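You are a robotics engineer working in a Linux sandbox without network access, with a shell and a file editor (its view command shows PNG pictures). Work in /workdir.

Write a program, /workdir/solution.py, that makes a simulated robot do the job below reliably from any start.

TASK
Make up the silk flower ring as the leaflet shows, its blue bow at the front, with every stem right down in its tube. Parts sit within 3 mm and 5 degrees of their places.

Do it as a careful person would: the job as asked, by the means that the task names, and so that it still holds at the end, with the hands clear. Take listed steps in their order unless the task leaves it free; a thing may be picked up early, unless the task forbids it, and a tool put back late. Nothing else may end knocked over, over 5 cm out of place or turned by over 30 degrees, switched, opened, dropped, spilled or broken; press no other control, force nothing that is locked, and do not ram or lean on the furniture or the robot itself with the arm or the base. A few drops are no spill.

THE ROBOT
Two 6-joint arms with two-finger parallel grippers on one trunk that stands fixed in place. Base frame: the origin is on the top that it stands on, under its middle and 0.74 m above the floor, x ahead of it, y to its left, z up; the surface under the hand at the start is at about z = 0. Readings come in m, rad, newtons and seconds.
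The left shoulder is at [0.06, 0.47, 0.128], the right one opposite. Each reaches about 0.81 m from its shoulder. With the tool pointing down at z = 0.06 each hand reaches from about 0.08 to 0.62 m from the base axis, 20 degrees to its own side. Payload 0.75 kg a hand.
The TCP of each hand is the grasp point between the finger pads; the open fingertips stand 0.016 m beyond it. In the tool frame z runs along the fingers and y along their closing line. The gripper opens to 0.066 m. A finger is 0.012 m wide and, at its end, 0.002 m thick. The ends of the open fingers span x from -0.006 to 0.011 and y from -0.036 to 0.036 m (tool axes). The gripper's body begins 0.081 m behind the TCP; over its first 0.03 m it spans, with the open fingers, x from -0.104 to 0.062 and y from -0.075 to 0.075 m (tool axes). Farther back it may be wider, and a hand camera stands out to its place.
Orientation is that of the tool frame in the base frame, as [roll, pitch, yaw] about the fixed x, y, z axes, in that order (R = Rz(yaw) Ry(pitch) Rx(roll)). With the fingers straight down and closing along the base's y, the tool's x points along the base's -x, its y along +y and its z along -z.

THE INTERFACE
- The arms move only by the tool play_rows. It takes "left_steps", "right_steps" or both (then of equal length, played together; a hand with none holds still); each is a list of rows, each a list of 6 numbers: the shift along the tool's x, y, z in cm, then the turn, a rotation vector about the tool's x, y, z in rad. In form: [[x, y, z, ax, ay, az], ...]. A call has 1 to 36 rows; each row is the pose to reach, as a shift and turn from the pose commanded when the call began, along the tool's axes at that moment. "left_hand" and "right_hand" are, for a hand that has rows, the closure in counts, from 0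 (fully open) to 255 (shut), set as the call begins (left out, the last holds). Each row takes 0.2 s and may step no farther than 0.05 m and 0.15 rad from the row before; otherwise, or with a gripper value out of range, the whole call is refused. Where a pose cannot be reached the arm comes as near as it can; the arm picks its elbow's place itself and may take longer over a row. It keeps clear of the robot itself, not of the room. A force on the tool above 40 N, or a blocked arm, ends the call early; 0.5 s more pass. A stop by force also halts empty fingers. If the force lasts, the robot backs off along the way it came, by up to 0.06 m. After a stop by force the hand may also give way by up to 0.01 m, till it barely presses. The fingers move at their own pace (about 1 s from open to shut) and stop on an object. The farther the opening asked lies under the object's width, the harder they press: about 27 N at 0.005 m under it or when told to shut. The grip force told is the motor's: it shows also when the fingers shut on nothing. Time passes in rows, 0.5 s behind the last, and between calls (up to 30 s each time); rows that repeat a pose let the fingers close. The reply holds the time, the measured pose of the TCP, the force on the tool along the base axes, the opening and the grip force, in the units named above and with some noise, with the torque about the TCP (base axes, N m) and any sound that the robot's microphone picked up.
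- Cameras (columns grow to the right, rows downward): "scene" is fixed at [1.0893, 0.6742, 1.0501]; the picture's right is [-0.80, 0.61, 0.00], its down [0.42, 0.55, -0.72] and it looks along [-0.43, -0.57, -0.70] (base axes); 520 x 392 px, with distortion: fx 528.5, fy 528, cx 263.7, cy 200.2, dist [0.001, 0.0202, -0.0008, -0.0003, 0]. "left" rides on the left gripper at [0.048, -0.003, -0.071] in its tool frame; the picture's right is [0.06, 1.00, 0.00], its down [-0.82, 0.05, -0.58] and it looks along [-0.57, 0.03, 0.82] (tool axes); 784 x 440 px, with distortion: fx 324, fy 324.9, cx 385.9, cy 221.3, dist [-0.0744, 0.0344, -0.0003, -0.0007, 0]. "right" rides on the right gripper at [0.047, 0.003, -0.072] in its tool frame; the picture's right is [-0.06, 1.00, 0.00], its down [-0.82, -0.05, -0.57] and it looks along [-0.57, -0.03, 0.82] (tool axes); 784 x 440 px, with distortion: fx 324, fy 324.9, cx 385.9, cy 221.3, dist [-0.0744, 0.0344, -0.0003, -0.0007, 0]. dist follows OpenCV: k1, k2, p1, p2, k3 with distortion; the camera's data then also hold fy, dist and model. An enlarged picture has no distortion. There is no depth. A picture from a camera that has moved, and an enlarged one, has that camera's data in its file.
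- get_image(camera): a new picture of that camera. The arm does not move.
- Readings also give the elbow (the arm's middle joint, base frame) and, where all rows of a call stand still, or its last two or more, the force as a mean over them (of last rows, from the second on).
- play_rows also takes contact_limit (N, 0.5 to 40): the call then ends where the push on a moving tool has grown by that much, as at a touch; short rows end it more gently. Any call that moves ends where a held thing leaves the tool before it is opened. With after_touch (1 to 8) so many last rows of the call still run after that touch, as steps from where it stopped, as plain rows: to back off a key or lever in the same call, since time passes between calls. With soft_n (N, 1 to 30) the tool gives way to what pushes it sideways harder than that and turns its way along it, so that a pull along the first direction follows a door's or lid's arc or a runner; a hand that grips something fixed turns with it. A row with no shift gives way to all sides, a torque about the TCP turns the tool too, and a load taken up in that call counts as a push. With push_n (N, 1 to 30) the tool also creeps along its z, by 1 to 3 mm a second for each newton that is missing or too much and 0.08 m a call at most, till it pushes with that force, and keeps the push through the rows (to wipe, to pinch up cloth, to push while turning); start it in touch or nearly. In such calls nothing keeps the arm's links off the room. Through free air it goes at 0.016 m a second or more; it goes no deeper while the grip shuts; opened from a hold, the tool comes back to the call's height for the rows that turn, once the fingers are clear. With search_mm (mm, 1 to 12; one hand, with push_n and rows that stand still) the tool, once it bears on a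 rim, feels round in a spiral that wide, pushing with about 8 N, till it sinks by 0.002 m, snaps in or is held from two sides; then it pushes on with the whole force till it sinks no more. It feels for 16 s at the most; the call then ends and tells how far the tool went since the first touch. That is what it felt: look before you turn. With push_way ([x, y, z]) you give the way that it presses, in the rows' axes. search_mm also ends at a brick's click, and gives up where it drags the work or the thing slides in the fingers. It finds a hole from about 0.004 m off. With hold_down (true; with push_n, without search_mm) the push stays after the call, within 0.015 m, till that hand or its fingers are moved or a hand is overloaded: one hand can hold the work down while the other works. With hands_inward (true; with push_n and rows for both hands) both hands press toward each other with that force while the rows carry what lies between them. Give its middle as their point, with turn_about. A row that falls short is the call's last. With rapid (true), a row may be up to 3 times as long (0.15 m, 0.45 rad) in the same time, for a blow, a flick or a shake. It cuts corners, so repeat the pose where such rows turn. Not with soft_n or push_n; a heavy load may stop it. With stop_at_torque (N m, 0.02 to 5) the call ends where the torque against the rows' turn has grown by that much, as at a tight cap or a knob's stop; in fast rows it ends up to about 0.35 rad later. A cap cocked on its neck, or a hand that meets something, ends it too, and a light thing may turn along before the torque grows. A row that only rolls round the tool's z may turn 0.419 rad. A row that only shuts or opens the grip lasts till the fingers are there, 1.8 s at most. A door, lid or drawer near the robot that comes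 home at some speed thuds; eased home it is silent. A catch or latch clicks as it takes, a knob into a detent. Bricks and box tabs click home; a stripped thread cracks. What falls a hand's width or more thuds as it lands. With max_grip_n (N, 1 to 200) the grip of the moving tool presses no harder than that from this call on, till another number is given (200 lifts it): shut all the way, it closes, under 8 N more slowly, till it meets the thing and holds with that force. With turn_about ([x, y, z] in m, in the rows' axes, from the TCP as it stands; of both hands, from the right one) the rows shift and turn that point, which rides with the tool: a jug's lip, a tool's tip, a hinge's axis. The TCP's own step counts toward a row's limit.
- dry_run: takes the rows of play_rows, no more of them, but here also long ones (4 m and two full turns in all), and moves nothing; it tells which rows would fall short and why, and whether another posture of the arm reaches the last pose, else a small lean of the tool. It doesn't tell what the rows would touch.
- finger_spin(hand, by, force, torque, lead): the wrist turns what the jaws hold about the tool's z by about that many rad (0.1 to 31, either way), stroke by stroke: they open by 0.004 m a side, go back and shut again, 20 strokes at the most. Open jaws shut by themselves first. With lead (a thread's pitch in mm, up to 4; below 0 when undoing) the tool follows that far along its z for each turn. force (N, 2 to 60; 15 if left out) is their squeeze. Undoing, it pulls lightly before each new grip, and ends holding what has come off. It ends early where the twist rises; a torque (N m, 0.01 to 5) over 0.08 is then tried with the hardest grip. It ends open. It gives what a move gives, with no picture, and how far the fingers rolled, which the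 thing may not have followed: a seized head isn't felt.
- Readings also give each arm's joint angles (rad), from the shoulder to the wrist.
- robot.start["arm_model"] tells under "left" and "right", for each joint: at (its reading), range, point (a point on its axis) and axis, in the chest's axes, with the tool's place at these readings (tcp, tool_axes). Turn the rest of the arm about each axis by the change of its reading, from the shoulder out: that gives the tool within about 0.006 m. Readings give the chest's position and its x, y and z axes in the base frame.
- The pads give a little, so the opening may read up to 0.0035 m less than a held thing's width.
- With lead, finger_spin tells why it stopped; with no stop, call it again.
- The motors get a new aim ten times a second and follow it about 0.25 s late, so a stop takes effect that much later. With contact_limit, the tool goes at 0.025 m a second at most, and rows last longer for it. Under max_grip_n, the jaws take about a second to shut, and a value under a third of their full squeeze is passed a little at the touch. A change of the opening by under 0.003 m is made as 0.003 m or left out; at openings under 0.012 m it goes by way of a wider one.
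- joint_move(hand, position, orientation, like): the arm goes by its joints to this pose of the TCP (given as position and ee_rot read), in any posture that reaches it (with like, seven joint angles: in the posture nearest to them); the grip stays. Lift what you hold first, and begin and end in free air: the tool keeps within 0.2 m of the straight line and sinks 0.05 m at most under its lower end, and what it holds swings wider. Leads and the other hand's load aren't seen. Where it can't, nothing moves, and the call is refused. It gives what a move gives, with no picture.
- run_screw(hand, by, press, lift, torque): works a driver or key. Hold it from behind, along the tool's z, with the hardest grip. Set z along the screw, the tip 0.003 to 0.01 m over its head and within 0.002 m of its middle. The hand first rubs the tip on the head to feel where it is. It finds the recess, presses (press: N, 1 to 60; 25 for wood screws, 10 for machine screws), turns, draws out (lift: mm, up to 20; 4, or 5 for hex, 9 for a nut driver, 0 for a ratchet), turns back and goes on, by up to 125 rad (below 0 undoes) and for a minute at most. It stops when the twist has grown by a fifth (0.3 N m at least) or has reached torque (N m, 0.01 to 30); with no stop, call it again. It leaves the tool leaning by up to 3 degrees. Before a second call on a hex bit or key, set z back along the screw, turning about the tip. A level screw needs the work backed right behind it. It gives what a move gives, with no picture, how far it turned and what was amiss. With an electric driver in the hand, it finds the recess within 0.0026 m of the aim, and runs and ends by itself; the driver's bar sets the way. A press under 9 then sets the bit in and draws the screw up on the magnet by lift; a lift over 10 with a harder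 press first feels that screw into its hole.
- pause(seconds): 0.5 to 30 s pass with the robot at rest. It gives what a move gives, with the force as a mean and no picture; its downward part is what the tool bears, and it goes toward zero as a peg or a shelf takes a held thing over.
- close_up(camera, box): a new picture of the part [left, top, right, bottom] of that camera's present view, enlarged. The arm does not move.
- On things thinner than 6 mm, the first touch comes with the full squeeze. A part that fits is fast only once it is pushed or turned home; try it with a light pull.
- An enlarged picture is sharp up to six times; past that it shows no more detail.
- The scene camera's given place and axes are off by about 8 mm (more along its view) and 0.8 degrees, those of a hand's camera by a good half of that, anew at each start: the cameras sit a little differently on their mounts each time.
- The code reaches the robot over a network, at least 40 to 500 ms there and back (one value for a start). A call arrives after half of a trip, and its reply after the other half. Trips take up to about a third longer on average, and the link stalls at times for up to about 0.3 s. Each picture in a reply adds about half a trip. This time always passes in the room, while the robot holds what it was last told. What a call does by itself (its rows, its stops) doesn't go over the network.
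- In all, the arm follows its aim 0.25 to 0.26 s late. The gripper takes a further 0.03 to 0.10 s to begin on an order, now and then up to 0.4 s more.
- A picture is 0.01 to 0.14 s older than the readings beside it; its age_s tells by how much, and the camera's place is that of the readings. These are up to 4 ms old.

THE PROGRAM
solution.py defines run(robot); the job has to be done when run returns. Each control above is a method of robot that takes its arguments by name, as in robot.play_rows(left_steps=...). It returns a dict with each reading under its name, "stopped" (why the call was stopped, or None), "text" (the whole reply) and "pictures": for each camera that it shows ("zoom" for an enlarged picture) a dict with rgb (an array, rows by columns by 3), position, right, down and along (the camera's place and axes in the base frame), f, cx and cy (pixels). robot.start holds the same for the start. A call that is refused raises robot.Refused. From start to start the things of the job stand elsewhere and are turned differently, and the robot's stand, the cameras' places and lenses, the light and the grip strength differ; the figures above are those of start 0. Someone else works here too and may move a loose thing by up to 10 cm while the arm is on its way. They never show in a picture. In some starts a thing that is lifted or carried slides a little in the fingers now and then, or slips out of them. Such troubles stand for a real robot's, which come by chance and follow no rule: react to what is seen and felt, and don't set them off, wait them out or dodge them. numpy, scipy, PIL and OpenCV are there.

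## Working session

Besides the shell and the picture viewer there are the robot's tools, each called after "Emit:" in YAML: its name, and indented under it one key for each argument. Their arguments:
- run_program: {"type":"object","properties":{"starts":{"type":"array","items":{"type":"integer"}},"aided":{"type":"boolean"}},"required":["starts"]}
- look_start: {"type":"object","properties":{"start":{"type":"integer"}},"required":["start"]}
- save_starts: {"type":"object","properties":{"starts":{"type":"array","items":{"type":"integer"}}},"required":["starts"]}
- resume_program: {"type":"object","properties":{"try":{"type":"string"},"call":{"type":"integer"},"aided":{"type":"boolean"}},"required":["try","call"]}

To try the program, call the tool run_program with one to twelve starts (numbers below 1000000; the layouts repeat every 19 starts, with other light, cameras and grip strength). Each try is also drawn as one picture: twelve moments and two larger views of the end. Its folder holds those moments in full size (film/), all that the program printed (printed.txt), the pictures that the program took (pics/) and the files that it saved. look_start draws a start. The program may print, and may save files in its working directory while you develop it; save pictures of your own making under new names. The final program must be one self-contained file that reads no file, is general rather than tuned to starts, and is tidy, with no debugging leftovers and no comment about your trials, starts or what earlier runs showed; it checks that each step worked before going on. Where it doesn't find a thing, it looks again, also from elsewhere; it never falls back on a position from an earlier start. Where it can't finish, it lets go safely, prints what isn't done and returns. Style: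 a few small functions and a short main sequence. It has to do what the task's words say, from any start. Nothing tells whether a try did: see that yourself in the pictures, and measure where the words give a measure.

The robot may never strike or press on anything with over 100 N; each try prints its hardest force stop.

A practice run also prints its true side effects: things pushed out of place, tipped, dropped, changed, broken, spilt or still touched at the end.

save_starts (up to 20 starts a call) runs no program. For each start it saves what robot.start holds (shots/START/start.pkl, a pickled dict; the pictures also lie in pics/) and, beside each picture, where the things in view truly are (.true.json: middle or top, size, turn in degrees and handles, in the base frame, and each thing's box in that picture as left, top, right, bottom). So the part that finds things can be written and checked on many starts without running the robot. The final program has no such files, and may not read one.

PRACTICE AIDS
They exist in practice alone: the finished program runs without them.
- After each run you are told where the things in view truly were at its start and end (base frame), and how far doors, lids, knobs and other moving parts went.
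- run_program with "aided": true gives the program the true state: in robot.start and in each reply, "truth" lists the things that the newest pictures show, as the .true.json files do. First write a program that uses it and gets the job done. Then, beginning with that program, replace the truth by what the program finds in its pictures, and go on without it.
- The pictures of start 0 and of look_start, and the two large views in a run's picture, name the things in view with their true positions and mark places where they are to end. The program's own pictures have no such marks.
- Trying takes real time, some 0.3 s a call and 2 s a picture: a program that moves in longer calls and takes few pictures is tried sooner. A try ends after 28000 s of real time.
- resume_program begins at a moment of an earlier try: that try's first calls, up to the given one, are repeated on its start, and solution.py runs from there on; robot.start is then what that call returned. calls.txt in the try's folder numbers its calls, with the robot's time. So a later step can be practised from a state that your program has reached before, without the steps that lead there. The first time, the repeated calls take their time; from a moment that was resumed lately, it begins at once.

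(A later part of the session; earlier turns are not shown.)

View /workdir/v/m.png

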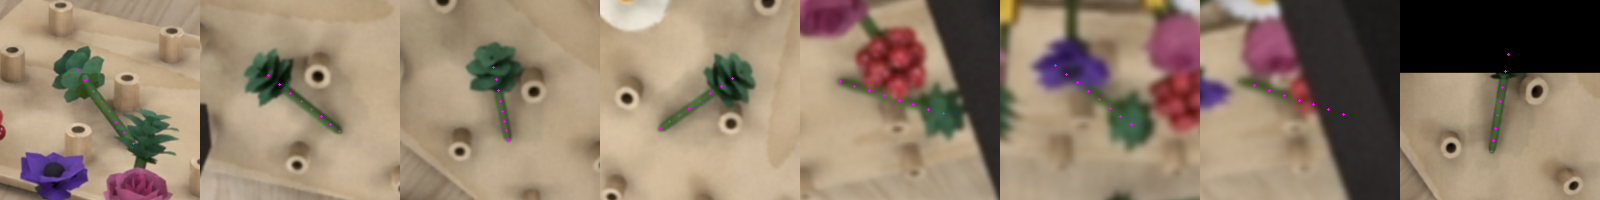

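```bash
cd /workdir && ls && wc -l src/*.py && cat mk.sh && cat src/a_geom.py src/b_view.py src/c_arm.py
```

```text
D.pkl
an1.py
an2.pkl
an2.py
an3.py
ca1.py
col1.py
dl.py
exp
fin1.py
g.pkl
g5.py
g6.py
geo0.py
geo1.py
geo2.py
geo3.py
geo4.py
gv.py
kin0.py
mk.sh
mont.py
o1.txt
o2.txt
pics
pl1.py
pl2.py
rp.py
runs
shots
sm.py
solution.py
src
src_v1
src_v2
start0
sv1.py
t1.py
t10.py
t11.py
t12.py
t13.py
t14.py
t15.py
t16.py
t17.py
t18.py
t19.py
t2.py
t3.py
t4.py
t5.py
t6.py
t7.py
t8.py
t9.py
tl.py
v
wb1.py
  106 src/a_geom.py
  173 src/b_view.py
  172 src/c_arm.py
  112 src/d_ring.py
   43 src/dev.py
  164 src/e_parts.py
   84 src/f_plan.py
  188 src/g_cell.py
  188 src/h_job.py
 1230 total
cat src/[a-z]_*.py src/dev.py $1 > solution.py
from collections import namedtuple
from contextlib import suppress
from itertools import chain, combinations, product

import cv2
import numpy as np
from scipy.optimize import least_squares
from scipy.spatial.transform import Rotation

X, Y, Z = np.eye(3)
UP = Z


class Trouble(Exception):
    """A step did not work."""


# ---------------------------------------------------------------- geometry

def unit(v):
    return v / (np.linalg.norm(v, axis=-1, keepdims=True) + 1e-12)


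def dot(a, b):
    return (a * b).sum(-1, keepdims=True)


def angle(a, b):
    return np.degrees(np.arccos(np.clip(a @ b, -1, 1)))


def heading(a):
    return np.stack([np.cos(a), np.sin(a), np.zeros_like(a)], -1)


def turn(v):
    return cv2.Rodrigues(np.asarray(v, float))[0]


def rotvec(R):
    return Rotation.from_matrix(R).as_rotvec()


def frame(R=np.eye(3), p=(0, 0, 0)):
    T = np.eye(4)
    T[:3, :3], T[:3, 3] = R, p
    return T


def inverse(T):
    return frame(T[:3, :3].T, -T[:3, :3].T @ T[:3, 3])


def apply(T, points):
    return np.asarray(points) @ T[:3, :3].T + T[:3, 3]


def nudge(x):
    return frame(turn(x[3:]), x[:3])


def difference(A, B):
    """The nudge, in A's axes, that takes frame A to frame B."""
    D = inverse(A) @ B
    return np.r_[D[:3, 3], rotvec(D[:3, :3])]


def shifted(T, by):
    return frame(T[:3, :3], T[:3, 3] + by)


def across(v, axis):
    """The direction of v's part that is square to axis."""
    return unit(v - axis * dot(v, axis))


def leaning(axis, way, degrees):
    """The tool pointing down an axis, its fingers leaning toward `way` and its camera behind them."""
    way = across(way, axis)
    return frame(np.stack([-way, np.cross(axis, way), -axis], 1) @ turn(Y * -np.radians(degrees)))


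def standing(foot, axis, way=X):
    """The frame of a round part: z along its axis, x toward `way`."""
    way = across(way, axis)
    return frame(np.stack([way, np.cross(axis, way), axis], 1), foot)


def meeting(eyes, rays, weights=1.0):
    """The point nearest to some rays."""
    M = (np.eye(3) - rays[:, :, None] * rays[:, None]) * np.reshape(weights, (-1, 1, 1))
    return np.linalg.solve(M.sum(0) + np.eye(3) * 1e-9, np.einsum('nij,nj->i', M, eyes))


def robust_fit(misfit, prior, scale):
    """Gauss-Newton from zero: outlier-proof misfits and a plain prior term."""
    x = np.zeros(len(scale))
    for _ in range(5):
        r, e = misfit(x), prior(x)
        steps = x + np.diag(scale) * 1e-3
        J = np.stack([misfit(s) - r for s in steps], 1) * 1e3
        K = np.stack([prior(s) - e for s in steps], 1) * 1e3
        w = 1 / (1 + r * r)
        x = x - scale * np.linalg.solve(J.T @ (J * w[:, None]) + K.T @ K, J.T @ (r * w) + K.T @ e)
    return x


# ---------------------------------------------------------------- pictures

def ramp(v, zero, one):
    return np.clip((v - zero) / (one - zero), 0, 1)


WHITE = 175
# Hue, its half width (degrees) and least saturation, in the plane of log(r/g) and log(b/g).
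HUES = {'purple': (70, 20, 0.3), 'pink': (33, 15, 0.3), 'red': (-3, 20, 0.35), 'gold': (-70, 27, 0.45),
        'green': (-119, 22, 0.25), 'teal': (-163, 21, 0.25), 'blue': (122, 22, 0.35)}


def colour_mask(rgb, colour):
    r, g, b = np.moveaxis(rgb + 4, 2, 0)
    if colour == 'black':
        return ramp(r + g + b, 260, 190)
    x, y = np.log(r / g), np.log(b / g)
    if colour == 'cream':
        return ramp(np.hypot(x - 0.04, y + 0.07), 0.14, 0.07) * ramp(g, 70, 110)
    hue, width, least = HUES[colour]
    off = np.abs((np.degrees(np.arctan2(y, x)) - hue + 180) % 360 - 180)
    return ramp(off, width + 4, width - 4) * ramp(np.hypot(x, y), least * 0.7, least * 1.3)


class View:
    """A picture, balanced by what its camera makes of white, with its lens and its camera's frame."""

    def __init__(self, data, white=(186, 175, 155)):
        axes = np.array([data['right'], data['down'], data['along']], float).T
        self.pose = frame(turn(rotvec(axes)), data['position'])
        self.focal = np.array([data['f'], data.get('fy', data['f'])])
        self.middle = np.array([data['cx'], data['cy']])
        self.dist = np.array(data.get('dist', [0] * 5), float)
        self.white = np.float32(white)
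        self.rgb = cv2.GaussianBlur(data['rgb'] * (WHITE / self.white), (0, 0), 0.6)
        self.size = np.array(self.rgb.shape[1::-1])
        self.masks = {}

    @property
    def eye(self):
        return self.pose[:3, 3]

    def mask(self, colour):
        if colour not in self.masks:
            self.masks[colour] = colour_mask(self.rgb, colour)
        return self.masks[colour]

    def project(self, points, pose=None):
        T = self.pose if pose is None else pose
        q = (np.asarray(points) - T[:3, 3]) @ T[:3, :3]
        depth = np.maximum(q[..., 2], 1e-3)
        x, y = q[..., 0] / depth, q[..., 1] / depth
        k1, k2, p1, p2, k3 = self.dist
        r2 = np.minimum(x * x + y * y, 4)
        g = 1 + r2 * (k1 + r2 * (k2 + r2 * k3))
        return np.stack([x * g + 2 * p1 * x * y + p2 * (r2 + 2 * x * x),
                         y * g + 2 * p2 * x * y + p1 * (r2 + 2 * y * y)], -1) * self.focal + self.middle

    def rays(self, pixels):
        flat = (np.asarray(pixels, float) - self.middle) / self.focal
        xy = cv2.undistortPoints(flat.reshape(-1, 1, 2), np.eye(3), self.dist).reshape(-1, 2)
        return unit(np.c_[xy, np.ones(len(xy))] @ self.pose[:3, :3].T).reshape(flat.shape[:-1] + (3,))

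    def scale(self, point):
        """Pixels per metre at a point."""
        return self.focal[0] / max((point - self.eye) @ self.pose[:3, 2], 0.01)

    def shows(self, pixels, margin=0):
        return ((pixels >= margin) & (pixels <= self.size - 1 - margin)).all(-1)

    def patches(self, colour):
        """The ray through the middle of each whole patch of a colour, and the patch's angular radius."""
        solid = cv2.morphologyEx((self.mask(colour) > 0.5).astype(np.uint8), cv2.MORPH_CLOSE, np.ones((3, 3)))
        found = []
        for contour in cv2.findContours(solid, cv2.RETR_EXTERNAL, cv2.CHAIN_APPROX_SIMPLE)[0]:
            hull = cv2.convexHull(contour)[:, 0]
            if cv2.contourArea(contour) > max(6, 0.55 * cv2.contourArea(hull)) and self.shows(hull, 1).all():
                rays = self.rays(hull)
                R = leaning(-unit(rays.mean(0)), self.pose[:3, 0], 0)[:3, :3]
                m = cv2.moments(np.float32(1e3 * (rays @ R)[:, :2] / (rays @ R)[:, 2:]))
                found.append(np.r_[unit(R @ [m['m10'], m['m01'], m['m00'] * 1e3]), np.sqrt(m['m00'] / np.pi) / 1e3])
        return np.reshape(found, (-1, 4))

    def edges(self, colour, outline, reach):
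        """Seek a colour's border across an outline; gives pixels, normals and which were found."""
        points, tangents, outward = outline
        u = self.project(points)
        t = unit(self.project(points + tangents * 1e-4) - u)
        n = np.stack([-t[:, 1], t[:, 0]], 1)
        n *= np.sign(dot(n, self.project(points + outward * 1e-4) - u))
        s = np.arange(-round(reach) - 3, round(reach) + 3.1, 0.5)
        cut = u[:, None] + n[:, None] * s[:, None]
        c, m = sample(self.rgb, cut), sample(self.mask(colour), cut)
        step = np.linalg.norm(c[:, 7:-5] - c[:, 5:-7], axis=2)
        score = step * np.clip(m[:, 2:-10] - m[:, 10:-2] - 0.2, 0, 1)
        best = np.clip(score.argmax(1)[:, None] + np.arange(-3, 4), 0, step.shape[1] - 1)
        w = np.take_along_axis(step, best, 1) ** 3 + 1e-9
        offset = (w * s[6:-6][best]).sum(1) / w.sum(1)
        found = (score.max(1) > 2) & self.shows(cut, 1).all(1)
        return u + n * offset[:, None], n, found

    def snap(self, colour, outline, reaches, spread):
        """Move the camera's frame till the outline lies on the picture's edges; gives the points that do."""
        first = self.pose
        for reach in reaches:
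            points = outline[0]
            pixels, n, found = self.edges(colour, outline, reach)
            x = robust_fit(
                lambda x: dot(self.project(points, self.pose @ nudge(x)) - pixels, n)[found, 0] * 3 / reach,
                lambda x: difference(first, self.pose @ nudge(x)) / spread, spread)
            self.pose = self.pose @ nudge(x)
        return found & (np.abs(dot(self.project(points) - pixels, n)[:, 0]) < 1.0)

    def slide(self, colour, inside, outside, nudges, reach):
        """Coarse search: the camera frame that puts the colour on `inside` and none on `outside`."""
        soft = cv2.GaussianBlur(self.mask(colour), (0, 0), 2.5)
        d = np.arange(-reach, reach + 1, 2.0)
        shifts = np.stack(np.meshgrid(d, d), -1).reshape(-1, 2)
        tries = []
        for x in nudges:
            u, v = (self.project(p, self.pose @ nudge(x)) for p in (inside, outside))
            score = sample(soft, u + shifts[:, None]).mean(1) - sample(soft, v + shifts[:, None]).mean(1)
            tries.append((score.max(), u + shifts[score.argmax()]))
        return max(tries, key=lambda t: t[0])[1]

    def settle(self, points, pixels, spread):
        seen = self.shows(pixels)
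        x = least_squares(lambda x: np.r_[(self.project(points, self.pose @ nudge(x)) - pixels)[seen].ravel(),
                                          x / spread], np.zeros(6), x_scale=spread).x
        self.pose = self.pose @ nudge(x)


def picture(robot, camera, lens, points=None):
    """A new picture; with points, enlarged round where the camera's lens shows them."""
    if points is None:
        return View(robot.get_image(camera=camera)['pictures'][camera], lens.white)
    u = lens.project(points)
    half = np.clip(((u.max(0) - u.min(0)) / lens.size).max(), 1 / 6, 1) * lens.size / 2
    middle = np.clip((u.max(0) + u.min(0)) / 2, half, lens.size - half)
    box = np.r_[middle - half, middle + half].tolist()
    return View(robot.close_up(camera=camera, box=box)['pictures']['zoom'], lens.white)


def sample(image, pixels):
    p = np.clip(pixels, -9999, 9999).astype(np.float32)
    return cv2.remap(image, p[..., 0], p[..., 1], cv2.INTER_LINEAR)


def spread(metres, degrees):
    return np.r_[np.ones(3) * metres, np.ones(3) * np.radians(degrees)]


def joined(outlines):
    return tuple(np.concatenate(part) for part in zip(*outlines))


def cylinder_sides(eye, origin, axis, radius, stations):
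    """The two straight borders of a cylinder as seen from eye: points, tangents, outward normals."""
    v = eye - origin - axis * ((eye - origin) @ axis)
    c = min(radius / np.linalg.norm(v), 1)
    side = np.cross(axis, unit(v)) * np.sqrt(1 - c * c)
    n = np.repeat([unit(v) * c + side, unit(v) * c - side], len(stations), 0)
    return origin + np.tile(stations, 2)[:, None] * axis + n * radius, np.tile(axis, (len(n), 1)), n


def cylinder_rim(eye, middle, axis, radius, count):
    """The part of an end's rim that borders the cylinder as seen from eye; axis points out of that end."""
    near = unit(eye - middle - axis * ((eye - middle) @ axis))
    a = np.linspace(-1.2, 1.2, count)[:, None]
    m = (np.cos(a) * near + np.sin(a) * np.cross(axis, near)) * -np.sign((eye - middle) @ axis)
    return middle + m * radius, np.cross(axis, m), unit(m + axis)


# ---------------------------------------------------------------- arms

UPPER_ARM = np.array([0.05955, 0, 0.3])
FOREARM, HAND, JAWS, STRAIGHTEST = 0.3, 0.19974, 0.066, 0.42


class Arm:
    """One arm: its calibrated kinematics, and moves that allow for the joints' friction."""

    def __init__(self, robot, side):
        self.robot, self.side = robot, side
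        self.sign = 1 if side == 'left' else -1
        self.shoulder = np.array([0.06, 0.47 * self.sign, 0.128])
        self.errors, self.fix, self.flange = np.zeros(8), np.eye(4), np.eye(4)
        self.lag = np.array([[-2, -4.8, -4.8, -4, -4, -3], [2, -0.7, -0.4, 4, 3, 3]]) * 1e-3
        self.read(robot.start)
        self.command = self.reading
        self.lens = View(robot.start['pictures'][side])
        self.mount = self.given = inverse(self.reading) @ self.lens.pose

    def chain(self, q):
        """The tool's frame, a point on each joint's axis, and the axes."""
        R, axes = np.eye(3), []
        for j, axis in enumerate((Z, Y, Y, Z, Y, Z)):
            R = R @ turn(axis * q[j])
            axes.append(R @ axis)
            if j == 1:
                elbow = self.shoulder + R @ UPPER_ARM
            if j == 2:
                wrist = elbow + R[:, 2] * FOREARM
        return frame(R, wrist + R[:, 2] * HAND), np.repeat([self.shoulder, elbow, wrist], 2, 0), np.array(axes)

    def load(self, q):
        """Gravity's torque on shoulder and elbow, N m."""
        T, at, axes = self.chain(q)
        parts = np.array([at[0] * .35 + at[2] * .65, at[2] * .4 + at[4] * .6, at[4] + T[:3, 2] * 0.085])
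        out = np.cross(axes[1], UP)
        return np.array([((parts - at[0]) @ out).sum(), ((parts[1:] - at[2]) @ out).sum()]) * 7.5

    def bend(self, q):
        return self.errors[:6] + np.r_[0, self.errors[6:] * self.load(q), 0, 0, 0]

    def tool(self, q=None):
        """Where the tool truly is at these motor angles."""
        q = self.q if q is None else q
        return self.fix @ self.chain(q + self.bend(q))[0] @ self.flange

    def posture(self, T):
        """Joint angles for a tool frame, and how far the wrist is from the shoulder."""
        T = inverse(self.fix) @ T
        w = T[:3, 3] - T[:3, 2] * HAND - self.shoulder
        a, offset, far = np.linalg.norm(UPPER_ARM), np.arctan2(*UPPER_ARM[::2]), np.linalg.norm(w)
        b = np.arccos(np.clip((far ** 2 - a ** 2 - FOREARM ** 2) / (2 * a * FOREARM), -1, 0.98))
        q = [np.arctan2(w[1], w[0]), np.arctan2(np.hypot(*w[:2]), w[2]) - offset
             - np.arctan2(FOREARM * np.sin(b), a + FOREARM * np.cos(b)), b + offset]
        M = (turn(Z * q[0]) @ turn(Y * (q[1] + q[2]))).T @ T[:3, :3]
        wrist = np.arctan2([M[1, 2], np.hypot(*M[2, :2]), M[2, 1]], [M[0, 2], M[2, 2], -M[2, 0]])
        return np.r_[q, wrist], far

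    def solve(self, T, q, point=np.zeros(3), axis=Z):
        """Motor angles near q for a tool frame: exact in `point`, nearly so in `axis`, lax in the spin about it."""
        T, q, point = inverse(self.fix) @ T @ inverse(self.flange), q.copy(), apply(self.flange, point)
        goal, along = apply(T, point), T[:3, :3] @ axis
        weigh = np.eye(3) / 0.008 - np.outer(along, along) * (1 / 0.008 - 1 / 0.06)
        for _ in range(12):
            now, at, axes = self.chain(q + self.bend(q))
            p = apply(now, point)
            J = np.r_[np.cross(axes, p - at).T / 2e-4, weigh @ axes.T]
            r = np.r_[(goal - p) / 2e-4, weigh @ rotvec(T[:3, :3] @ now[:3, :3].T)]
            H, g = J.T @ J + np.eye(6) * 4, J.T @ r
            if q[2] + np.linalg.solve(H, g)[2] < STRAIGHTEST:
                H[2, 2] += 1e10
                g[2] += 1e10 * (STRAIGHTEST - q[2])
            step = np.linalg.solve(H, g)
            q += step / max(1, np.abs(step).max() / 0.3)
            if np.abs(step).max() < 3e-4:
                break
        return q

    def read(self, reply):
        get = lambda name: np.array(reply[f'{self.side}_{name}'])
        self.angles, self.width = get('joint angles'), float(get('gripper_width'))
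        self.q = self.angles[[0, 1, 3, 4, 5, 6]] * [-self.sign, 1, 1, -self.sign, 1, -self.sign]
        self.force = get('ft_force')  # dev
        self.refine(frame(Rotation.from_euler('xyz', get('ee_rot')).as_matrix(), get('position')))

    def refine(self, reading):
        """Bring the joint angles in line with a pose reading, which is finer than theirs."""
        T, at, axes = self.chain(self.q)
        J = np.r_[np.cross(axes, T[:3, 3] - at).T * 4, axes.T / 3, np.eye(6) / 4]
        r = np.r_[(reading - T)[:3, 3] * 4, rotvec(reading[:3, :3] @ T[:3, :3].T) / 3, np.zeros(6)]
        self.q, self.reading = self.q + np.linalg.lstsq(J, r, rcond=None)[0], reading

    def play(self, poses, opening=None, **options):
        """Command these poses, one a row."""
        rows, last = [], np.zeros(6)
        for T in poses:
            row = difference(self.command, T) * [100, 100, 100, 1, 1, 1]
            n = int(max(np.linalg.norm((row - last)[:3]) / 4.5, np.linalg.norm((row - last)[3:]) / 0.14)) + 1
            rows += [(last + (row - last) * (k + 1) / n).tolist() for k in range(n)]
            last = row
        if len(rows) > 36:
            self.play(poses[:len(poses) // 2], opening, **options)
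            return self.play(poses[len(poses) // 2:], **options)
        if opening is not None:
            options[self.side + '_hand'] = int(np.clip(round(255 * (1 - opening / JAWS)), 0, 255))
        reply = self.robot.play_rows(**{self.side + '_steps': rows}, **options)
        self.read(reply)
        self.command = self.reading if reply['stopped'] else poses[-1]
        if reply['stopped']:
            raise Trouble(reply['stopped'])

    def anchor(self):
        """Make the commanded pose a known one, a little above where the hand is."""
        self.command = T = shifted(self.reading, UP * 0.02)
        self.read(self.robot.joint_move(hand=self.side, position=T[:3, 3].tolist(), like=self.angles.tolist(),
                                        orientation=Rotation.from_matrix(T[:3, :3]).as_euler('xyz').tolist()))

    def follow(self, path, learn=True, **options):
        """Lead the motors along joint angles, each command ahead of its joint by what friction holds back."""
        scale = lambda q: np.r_[1, np.maximum(self.load(q), 2), 1, 1, 1]
        at, way, aims = self.q, np.zeros(6), []
        for q in path:
            moves = np.abs(q - at) > 6e-4
            way, at = np.where(moves, np.sign(q - at), way), np.where(moves, q, at)
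            aims.append(q + scale(q) * (self.lag.mean(0) + way * (self.lag[1] - self.lag[0]) / 2))
        self.play([self.chain(q)[0] for q in aims + aims[-1:] * 2], **options)
        short = path[-1] - self.q
        if learn and np.abs(short).max() < 0.05:
            for j in np.flatnonzero(way):
                self.lag[int(way[j] > 0), j] += 0.35 * np.clip(short[j], -0.008, 0.008) / scale(self.q)[j]

    def route(self, frames, point, axis, step):
        """Joint angles that take a point straight through these tool frames, the wrist's joints turning evenly."""
        path = [self.q]
        for B in frames:
            first, last = path[-1], self.solve(B, self.posture(B)[0], point, axis)
            a, b = apply(self.tool(first), point), apply(B, point)
            n = int(max(np.linalg.norm(b - a), np.abs(last - first).max() * 0.33) / step) + 1
            parts = np.arange(1, n + 1) / n
            for part in np.r_[parts[:-1], 1 - 0.4 / n, 1 - 0.1 / n, 1] if B is frames[-1] else parts:
                q = first + (last - first) * part
                T = self.tool(q)
                path.append(self.solve(shifted(T, a + (b - a) * part - apply(T, point)), q, point, axis))
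        return path[1:]

    def go(self, frames, point=np.zeros(3), axis=Z, step=0.04, within=None, **options):
        """Move through tool frames; with `within`, correct till the point is that near its place across the axis."""
        self.follow(self.route(frames, point, axis, step), **options)
        for _ in range(3 if within else 0):
            off = (apply(self.tool(), point) - apply(frames[-1], point)) @ frames[-1][:3, :3]
            if np.linalg.norm(off - axis * (off @ axis) * 0.75) < within:
                break
            self.follow(self.route(frames[-1:], point, axis, step), **options)

    def grip(self, opening, rows=4, **options):
        self.play([self.command] * rows, opening, **options)

    def aimed(self, eye, target):
        """The tool frame that has the hand's camera at eye, looking at target."""
        T = leaning(UP, target - eye, angle(unit(target - eye), -UP) - 35)
        return shifted(T, eye - apply(T, self.mount[:3, 3]))

    def look(self, points=None):
        """A picture from the hand's camera, enlarged round these points if any are given."""
        self.lens.pose = self.tool() @ self.mount
        view = picture(self.robot, self.side, self.lens, points)
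        self.refine(view.pose @ inverse(self.given))
        view.pose = self.tool() @ self.mount
        keep('look', id=view.id, pose=view.pose, side=self.side, q=self.q)  # dev
        return view
```

```bash
cd /workdir && cat src/d_ring.py src/e_parts.py
```

```text
# ---------------------------------------------------------------- the ring base, and calibration on it

TUBE_RADIUS, TUBE_LEAN = 0.0072, np.radians(22)
DECK, SEAT_RADII, SEAT_TOP = 0.020, (0.0278, 0.0325), 0.0264
INNER, OUTER = heading(np.arange(8) * np.pi / 4), heading((np.arange(8) + 0.5) * np.pi / 4)
MOUTHS = np.r_[INNER * 0.0728 + UP * 0.050, OUTER * 0.1130 + UP * 0.0508]
AXES = np.r_[np.tile(UP, (8, 1)), OUTER * np.sin(TUBE_LEAN) + UP * np.cos(TUBE_LEAN)]
BRASS = np.r_[MOUTHS - AXES * 0.005, MOUTHS - AXES * 0.015, MOUTHS - AXES * 0.025, INNER * 0.03 + UP * 0.024]
PLAIN = np.r_[OUTER * 0.046, INNER * 0.046, INNER * 0.112, OUTER * 0.073] + UP * DECK


def ring_outline(ring, eye):
    """The borders of the brass tubes and of the cup's seat."""
    eye, parts = apply(inverse(ring), eye), []
    for mouth, axis in zip(MOUTHS, AXES):
        parts.append(cylinder_sides(eye, mouth, -axis, TUBE_RADIUS, np.linspace(0.003, 0.025, 6)))
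        parts.append(cylinder_rim(eye, mouth - axis * 3e-4, axis, TUBE_RADIUS - 3e-4, 5))
    for radius, side in zip(SEAT_RADII, (-1, 1)):
        m = heading(np.arange(24) * np.pi / 12)
        faces = dot(m * side, eye - m * radius) > 0
        parts.append((m * radius + UP * np.where(faces, DECK, SEAT_TOP), np.cross(UP, m),
                      m * side + UP * np.where(faces, -1, 1)))
    points, tangents, outward = joined(parts)
    return apply(ring, points), tangents @ ring[:3, :3].T, outward @ ring[:3, :3].T


def register(view, ring, coarse=False):
    """Correct a view's camera frame by the ring; gives how many edge points agree."""
    slack = spread(0.01, 3) if coarse else spread(0.002, 0.5)
    if coarse:
        nudges = [[0, 0, d, 0, 0, a] for d in (-0.012, 0, 0.012) for a in np.radians(np.arange(-8, 9, 2))]
        brass = apply(ring, BRASS)
        view.settle(brass, view.slide('gold', brass, apply(ring, PLAIN), nudges, 56), slack)
    for reaches in ((7, 5), (3, 2)):
        agree = view.snap('gold', ring_outline(ring, view.eye), reaches, slack)
    return int(agree.sum())


def deck_white(view, ring):
    """What a view's camera makes of the ring's white deck."""
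    deck = [heading(np.arange(48) * np.pi / 24) * r + UP * DECK for r in (0.04, 0.048, 0.056, 0.09, 0.118)]
    colours = sample(view.rgb, view.project(apply(ring, deck))).reshape(-1, 3)
    return np.median(colours[colours.sum(1) >= np.percentile(colours.sum(1), 60)], 0) * view.white / WHITE


def finger_outline(opening):
    """The borders of both fingertips as the hand's camera sees them, in the tool frame."""
    back, mid = np.linspace(0.002, 0.02, 8)[:, None], np.linspace(0.002, 0.008, 5)[:, None]
    parts = []
    for side in (1, -1):
        for corner, s, way, out in (([-0.0015, 0, 0.016], back, [-0.317, 0.076, -1], [0, -1, 0]),
                                    ([-0.0015, 0, 0.016], mid, [1, 0, 0], [0, -1, 0]),
                                    ([0.0085, 0.0015, 0.016], back, [0.207, 0.409, -1], [1, 0, 0.5])):
            line = (np.array(corner) + Y * opening / 2 + s * way, way + 0 * s, out + 0 * s)
            parts.append([part * [1, side, 1] for part in line])
    return joined(parts)


def measure_mount(arm, view):
    """The camera's frame in the tool frame, from where it shows the open fingertips; None if unclear."""
    pose, view.pose = view.pose, arm.mount
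    outline, slack = finger_outline(arm.width), spread(0.006, 0.1)
    points, margin = outline[0], unit(outline[2]) * 0.0015
    nudges = [[0, 0, d, 0, 0, 0] for d in np.arange(-0.02, 0.021, 0.002)]
    view.settle(points - margin, view.slide('black', points - margin, points + margin, nudges, 50), slack)
    agree = view.snap('black', outline, (6, 4, 3, 2), slack)
    mount, view.pose = view.pose, pose
    return mount if agree.mean() > 0.7 else None


def find_ring(view, near=None):
    """The ring's frame, but for which eighth is its front, from the brass in a view."""
    soft = cv2.GaussianBlur(view.mask('gold'), (0, 0), max(view.scale(np.array([0.47, 0, 0])) * 0.003, 0.8))
    best = (0, None)
    x, y = (np.arange(0.3, 0.66, 0.004), np.arange(-0.3, 0.3, 0.004)) if near is None else \
        near[:2, 3, None] + np.arange(-0.02, 0.021, 0.002)
    places = np.stack(np.meshgrid(x, y, [0]), -1).reshape(-1, 1, 3)
    for yaw in np.radians(np.arange(-22.5, 22.5, 2.5)):
        on, off = (sample(soft, view.project(places + p @ turn(UP * yaw).T)).mean(1) for p in (BRASS, PLAIN))
        k = np.argmax(on - off)
        best = max(best, ((on - off)[k], frame(turn(UP * yaw), places[k, 0])), key=lambda b: b[0])
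    return best[1] if best[0] > 0.12 else None


def face_bow(views, ring):
    """The ring's frame turned by eighths till its x points at the bow; None if no view shows it."""
    bow = np.array([heading(np.linspace(-0.18, 0.18, 15)) * r + UP * 0.012 for r in np.arange(0.124, 0.14, 0.002)])
    rings = [ring @ frame(turn(UP * k * np.pi / 4)) for k in range(8)]
    blue = [max(sample(v.mask('blue'), v.project(apply(T, bow))).max(0).mean() for v in views) for T in rings]
    note('bow', np.array(blue))  # dev
    return rings[np.argmax(blue)] if max(blue) > 0.2 else None


def fit_arm(arm, mount, ring, sightings):
    """Fit the joints' offsets and sag, the arm's foot and its hand to views registered on the ring."""
    slack = np.r_[0.05, 0.02, 0.02, 0.05, 0.03, 0.08, 0.001, 0.002,
                  0.02, 0.02, 0.004, 0.006, 0.006, 1e-4, spread(0.0007, 0.25)]
    points, foot = apply(ring, BRASS), frame(p=arm.shoulder)

    def misfit(x):
        arm.errors, arm.fix = x[:8], foot @ nudge(x[8:14]) @ inverse(foot)
        arm.flange, arm.mount = frame(p=x[14:17]), frame(turn(x[17:])) @ mount
        out = [x / slack]
        for q, view in sightings:
            pixels = view.project(points)
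            out.append((view.project(points, arm.tool(q) @ arm.mount) - pixels)[view.shows(pixels)].ravel() / 0.7)
        return np.concatenate(out)

    x = least_squares(misfit, np.zeros(20), x_scale=slack, max_nfev=12).x
    note('fit', len(sightings), np.sqrt((misfit(x)[20:] ** 2).mean())) if len(sightings) > 5 else 0  # dev
    misfit(x)


# ---------------------------------------------------------------- the parts, and how they are seen

# Lengths run up from the part's foot. The mark is the coloured patch by which a part is found,
# the shank is what goes into its place, and span is the stretch of the shank that can be seen.
Kind = namedtuple('Kind', 'name length radius hold colour mark mark_radius shank shank_colour span')
STEM = (0.003, 'green', (0.004, 0.052))
DAISY = Kind('daisy', 0.082, 0.0220, 0.076, 'gold', 0.079, 0.0058, *STEM)
ROSE = Kind('rose', 0.090, 0.0190, 0.078, 'pink', 0.079, 0.0166, *STEM)
ANEMONE = Kind('anemone', 0.085, 0.0210, 0.076, 'purple', 0.0753, 0.0184, *STEM)
BERRY = Kind('berry sprig', 0.092, 0.0175, 0.077, 'red', 0.076, 0.0170, *STEM)
EUCALYPTUS = Kind('eucalyptus sprig', 0.089, 0.0200, 0.077, 'teal', 0.077, 0.0176, *STEM)
CUP = Kind('candle cup', 0.029, 0.0262, 0.024, 'gold', 0.0145, 0.0285, 0.0262, 'gold', (0.003, 0.026))
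CANDLE = Kind('candle', 0.0905, 0.0212, 0.080, 'gold', 0.100, 0.0050, 0.0212, 'cream', (0.004, 0.070))
PICKS = (DAISY, ROSE, ANEMONE, BERRY, EUCALYPTUS)
KINDS = (*PICKS, CUP, CANDLE)
BOARD = 0.0095

# The leaflet, in the ring's frame: the tubes count from the bow, anticlockwise from above.
Place = namedtuple('Place', 'kind seat depth')
PATTERN = [DAISY, ROSE, ANEMONE, ROSE] * 2 + [BERRY, EUCALYPTUS] * 4
PLACES = [Place(kind, standing(mouth - axis * 0.03, axis), 0.03) for kind, mouth, axis in zip(PATTERN, MOUTHS, AXES)]
PLACES += [Place(CUP, frame(p=UP * DECK), 0.0064), Place(CANDLE, frame(p=UP * 0.023), 0.026)]
ORDER = [16] + [0, 7, 5, 6, 1, 3, 2, 4] + [8, 15, 14, 9, 10, 13, 11, 12] + [17]


class Part:
    def __init__(self, kind, pose, place=None):
        self.kind, self.pose, self.place = kind, pose, place

    @property
    def mark(self):
        return apply(self.pose, UP * self.kind.mark)

    @property
    def lies(self):
        return self.pose[2, 2] < 0.8


def spot(view, part, within):
    """How far from its expected place a view shows a part's mark, square to the line of sight; else None."""
    to = part.mark - view.eye
    offs = [p[:3] * (p[:3] @ to) - to for p in view.patches(part.kind.colour)
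            if abs(p[3] * np.linalg.norm(to) / part.kind.mark_radius - 1) < 0.25]
    return min((off for off in offs if np.linalg.norm(off) < within), key=np.linalg.norm, default=None)


def showing(views, part):
    """How much of a part's mark the better views show where it is thought to be, from 0 to 1."""
    shares = []
    for view in views:
        disc = np.r_[INNER * 0.7, OUTER * 0.35] @ standing(part.mark, unit(view.eye - part.mark), view.pose[:3, 0])[:3, :3].T
        pixels = view.project(part.mark + disc * part.kind.mark_radius)
        shares += [sample(view.mask(part.kind.colour), pixels[None]).mean()] * int(view.shows(pixels).all())
    return np.percentile(shares or [0], 75)


def marks(views, kind, ring, low, high, smallest):
    """Points between two heights where views agree on a patch of this kind's colour and size, the surest first."""
    seen = np.reshape([np.r_[view.eye, p] for view in views for p in view.patches(kind.colour)], (-1, 7))
    guess = seen[:, :3] + seen[:, 3:6] * kind.mark_radius / seen[:, 6:]
    seen = seen[(np.abs(guess - [0.45, 0, 0.02]) < [0.45, 0.75, 0.25]).all(1)]
    if kind.colour == 'gold':
        brass = apply(ring, np.r_[BRASS, [UP * DECK]])
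        seen = seen[np.linalg.norm(np.cross(seen[:, None, 3:6], brass - seen[:, None, :3]), axis=2).min(1) > 0.01]
    eyes, rays, near = seen[:, :3], seen[:, 3:6], seen[:, 6] / kind.mark_radius
    groups, used, found = [], np.zeros(len(seen), bool), []
    for pair in map(list, combinations(range(len(seen)), 2)):
        point = meeting(eyes[pair], rays[pair], near[pair])
        if abs(rays[pair[0]] @ rays[pair[1]]) < 0.97 and low < point[2] < high:
            size = dot(rays, point - eyes)[:, 0] * near
            agree = (np.linalg.norm(np.cross(rays, point - eyes), axis=1) < 0.004) & (size > smallest) & (size < 1.25)
            groups += [agree] * int(agree[pair].all())
    for agree in sorted(groups, key=lambda g: -g.sum()):
        if (agree & ~used).sum() >= max(2, agree.sum() * 0.7):
            found.append(meeting(eyes[agree], rays[agree], near[agree]))
            used |= agree
    return found


def upright(views, kind, ring):
    """The poses of a kind's parts that stand on a rack or on the table."""
    low = BOARD - 0.005 if kind in PICKS else -0.005
    for mark in marks(views, kind, ring, kind.mark + low, kind.mark + BOARD + 0.005, 0.75):
        pose = frame(p=mark - UP * kind.mark)
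        if np.hypot(*(mark - ring[:3, 3])[:2]) > 0.14 and max(gauge(views, kind, pose, (0.005,))[1]) >= 8:
            yield pose


def fallen(views, kind, ring):
    """The poses of those that lie or lean, by the way in which the views show a shank behind a mark."""
    axes = np.concatenate([heading(np.radians(np.arange(0, 360, 4))) * np.cos(e) + UP * np.sin(e)
                           for e in np.radians(np.arange(-12, 90, 4))])
    for mark in marks(views, kind, ring, 0.005, 0.14, 0.5) if kind is not CUP else []:
        points = mark + axes[:, None] * (np.linspace(*kind.span, 12)[:, None] - kind.mark)
        score = sum(sample(view.mask(kind.shank_colour), view.project(points)).mean(1) for view in views)
        axis = axes[np.argmax(score * (points[:, 0, 2] > -0.003))]
        pose, agree = gauge(views, kind, standing(mark - axis * kind.mark, axis, -UP), (0.01, 0.005))
        note('   fallen?', kind.name, mark * 1000, pose[:3, 2], sorted(agree)[-4:])  # dev
        if pinned(views, np.array(agree) - 4, pose, 0.3):
            yield pose


def complete(parts, finder, views, ring):
    """Add to a list of parts those that it lacks, as far as a finder sees them."""
    for kind in KINDS:
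        lacking = lambda: sum(p.kind is kind for p in PLACES) > sum(p.kind is kind for p in parts)
        for part in (Part(kind, pose) for pose in finder(views, kind, ring)) if lacking() else []:
            if lacking() and all(np.linalg.norm(p.mark - part.mark) > 0.025 for p in parts):
                parts.append(part)
    return parts


def shank_points(view, kind, pose, reach):
    """Seek a part's shank near a pose; gives points of its axis, and the normals of the planes they are seen in."""
    foot, axis = pose[:3, 3], pose[:3, 2]
    side, cell = np.cross(axis, foot - view.eye), 2e-4
    half, side = kind.shank / np.sqrt(max(1 - kind.shank ** 2 / (side @ side), 0.5)), unit(side)
    s, t = np.linspace(*kind.span, 25), np.arange(-reach, reach, cell)
    grid = foot + s[:, None, None] * axis + t[:, None] * side
    at = lambda image, by: sample(image, view.project(grid + side * by))
    blur = max(1.5 / view.scale(foot), 5e-4)
    left, right = (np.linalg.norm(at(view.rgb, by + blur) - at(view.rgb, by - blur), axis=2) for by in (-half, half))
    inside = [at(view.mask(kind.shank_colour), half * k) for k in (-0.6, 0, 0.6)]
    fit = np.mean(inside, 0) * (left * right) ** 0.25 * view.shows(view.project(grid), 2)
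    tops, slopes = np.arange(-0.4, 0.4, 0.01) * reach, np.arange(-1, 1, 0.008) * reach / 0.075
    lines = (tops[:, None, None] + slopes[:, None] * (kind.hold - s)).reshape(-1, len(s))
    lines = np.clip(np.round((lines + reach) / cell).astype(int), 5, len(t) - 6)
    near = lines[fit[np.arange(len(s)), lines].sum(1).argmax()][:, None] + np.arange(-4, 5)
    w = np.take_along_axis(fit, near, 1)
    seen = w.max(1) > max(2.0, 0.5 * np.sort(w.max(1))[-6])
    points = foot + s[:, None] * axis + ((w ** 8 * t[near]).sum(1) / (w ** 8 + 1e-9).sum(1))[:, None] * side
    return s[seen, None] * Z, unit(np.cross(axis, points[seen] - view.eye))


def rim_points(view, kind, pose, reach):
    """Likewise for the cup, by points of its border."""
    foot, axis = pose[:3, 3], pose[:3, 2]
    outline = joined([cylinder_sides(view.eye, foot, axis, kind.radius, np.linspace(*kind.span, 6)),
                      cylinder_rim(view.eye, foot + axis * (kind.length - 3e-4), axis, kind.radius - 3e-4, 16),
                      cylinder_rim(view.eye, foot + axis * 3e-4, -axis, kind.radius - 3e-4, 12)])
    pixels, _, seen = view.edges(kind.shank_colour, outline, min(reach / 2, 0.005) * view.scale(foot))
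    return apply(inverse(pose), outline[0])[seen], unit(np.cross(view.rays(pixels), outline[1]))[seen]


def gauge(views, kind, pose, reaches):
    """Correct a part's pose by its shank; also gives how many points of each view agree."""
    grip, slack = frame(p=UP * kind.hold), np.r_[0.003, 0.002, 1e-5, np.radians([4, 6, 1e-3])]
    if kind not in PICKS:
        slack = np.r_[0.003, 0.001, 0.002 if kind is CUP else 1e-5, np.radians([1.2, 2.5, 1e-3])]
    moved, now = lambda x: pose @ grip @ nudge(x) @ inverse(grip), pose
    for reach in reaches:
        seen = [(view.eye, *(rim_points if kind is CUP else shank_points)(view, kind, now, reach)) for view in views]
        offs = lambda T: [dot(apply(T, points) - eye, normals)[:, 0] for eye, points, normals in seen]
        x = robust_fit(lambda x: np.concatenate(offs(moved(x))) / (reach / 12), lambda x: x / slack, slack)
        now = moved(x)
    return now, [int((abs(off) < 7e-4).sum()) for off in offs(now)]


def pinned(views, agree, pose, sine):
    """Whether two views show a part's shank well, and from sides far enough apart."""
    sides = [across(view.eye - pose[:3, 3], pose[:3, 2]) for view, n in zip(views, agree) if n >= 9]
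    return any(np.linalg.norm(np.cross(a, b)) > sine for a, b in combinations(sides, 2))
```

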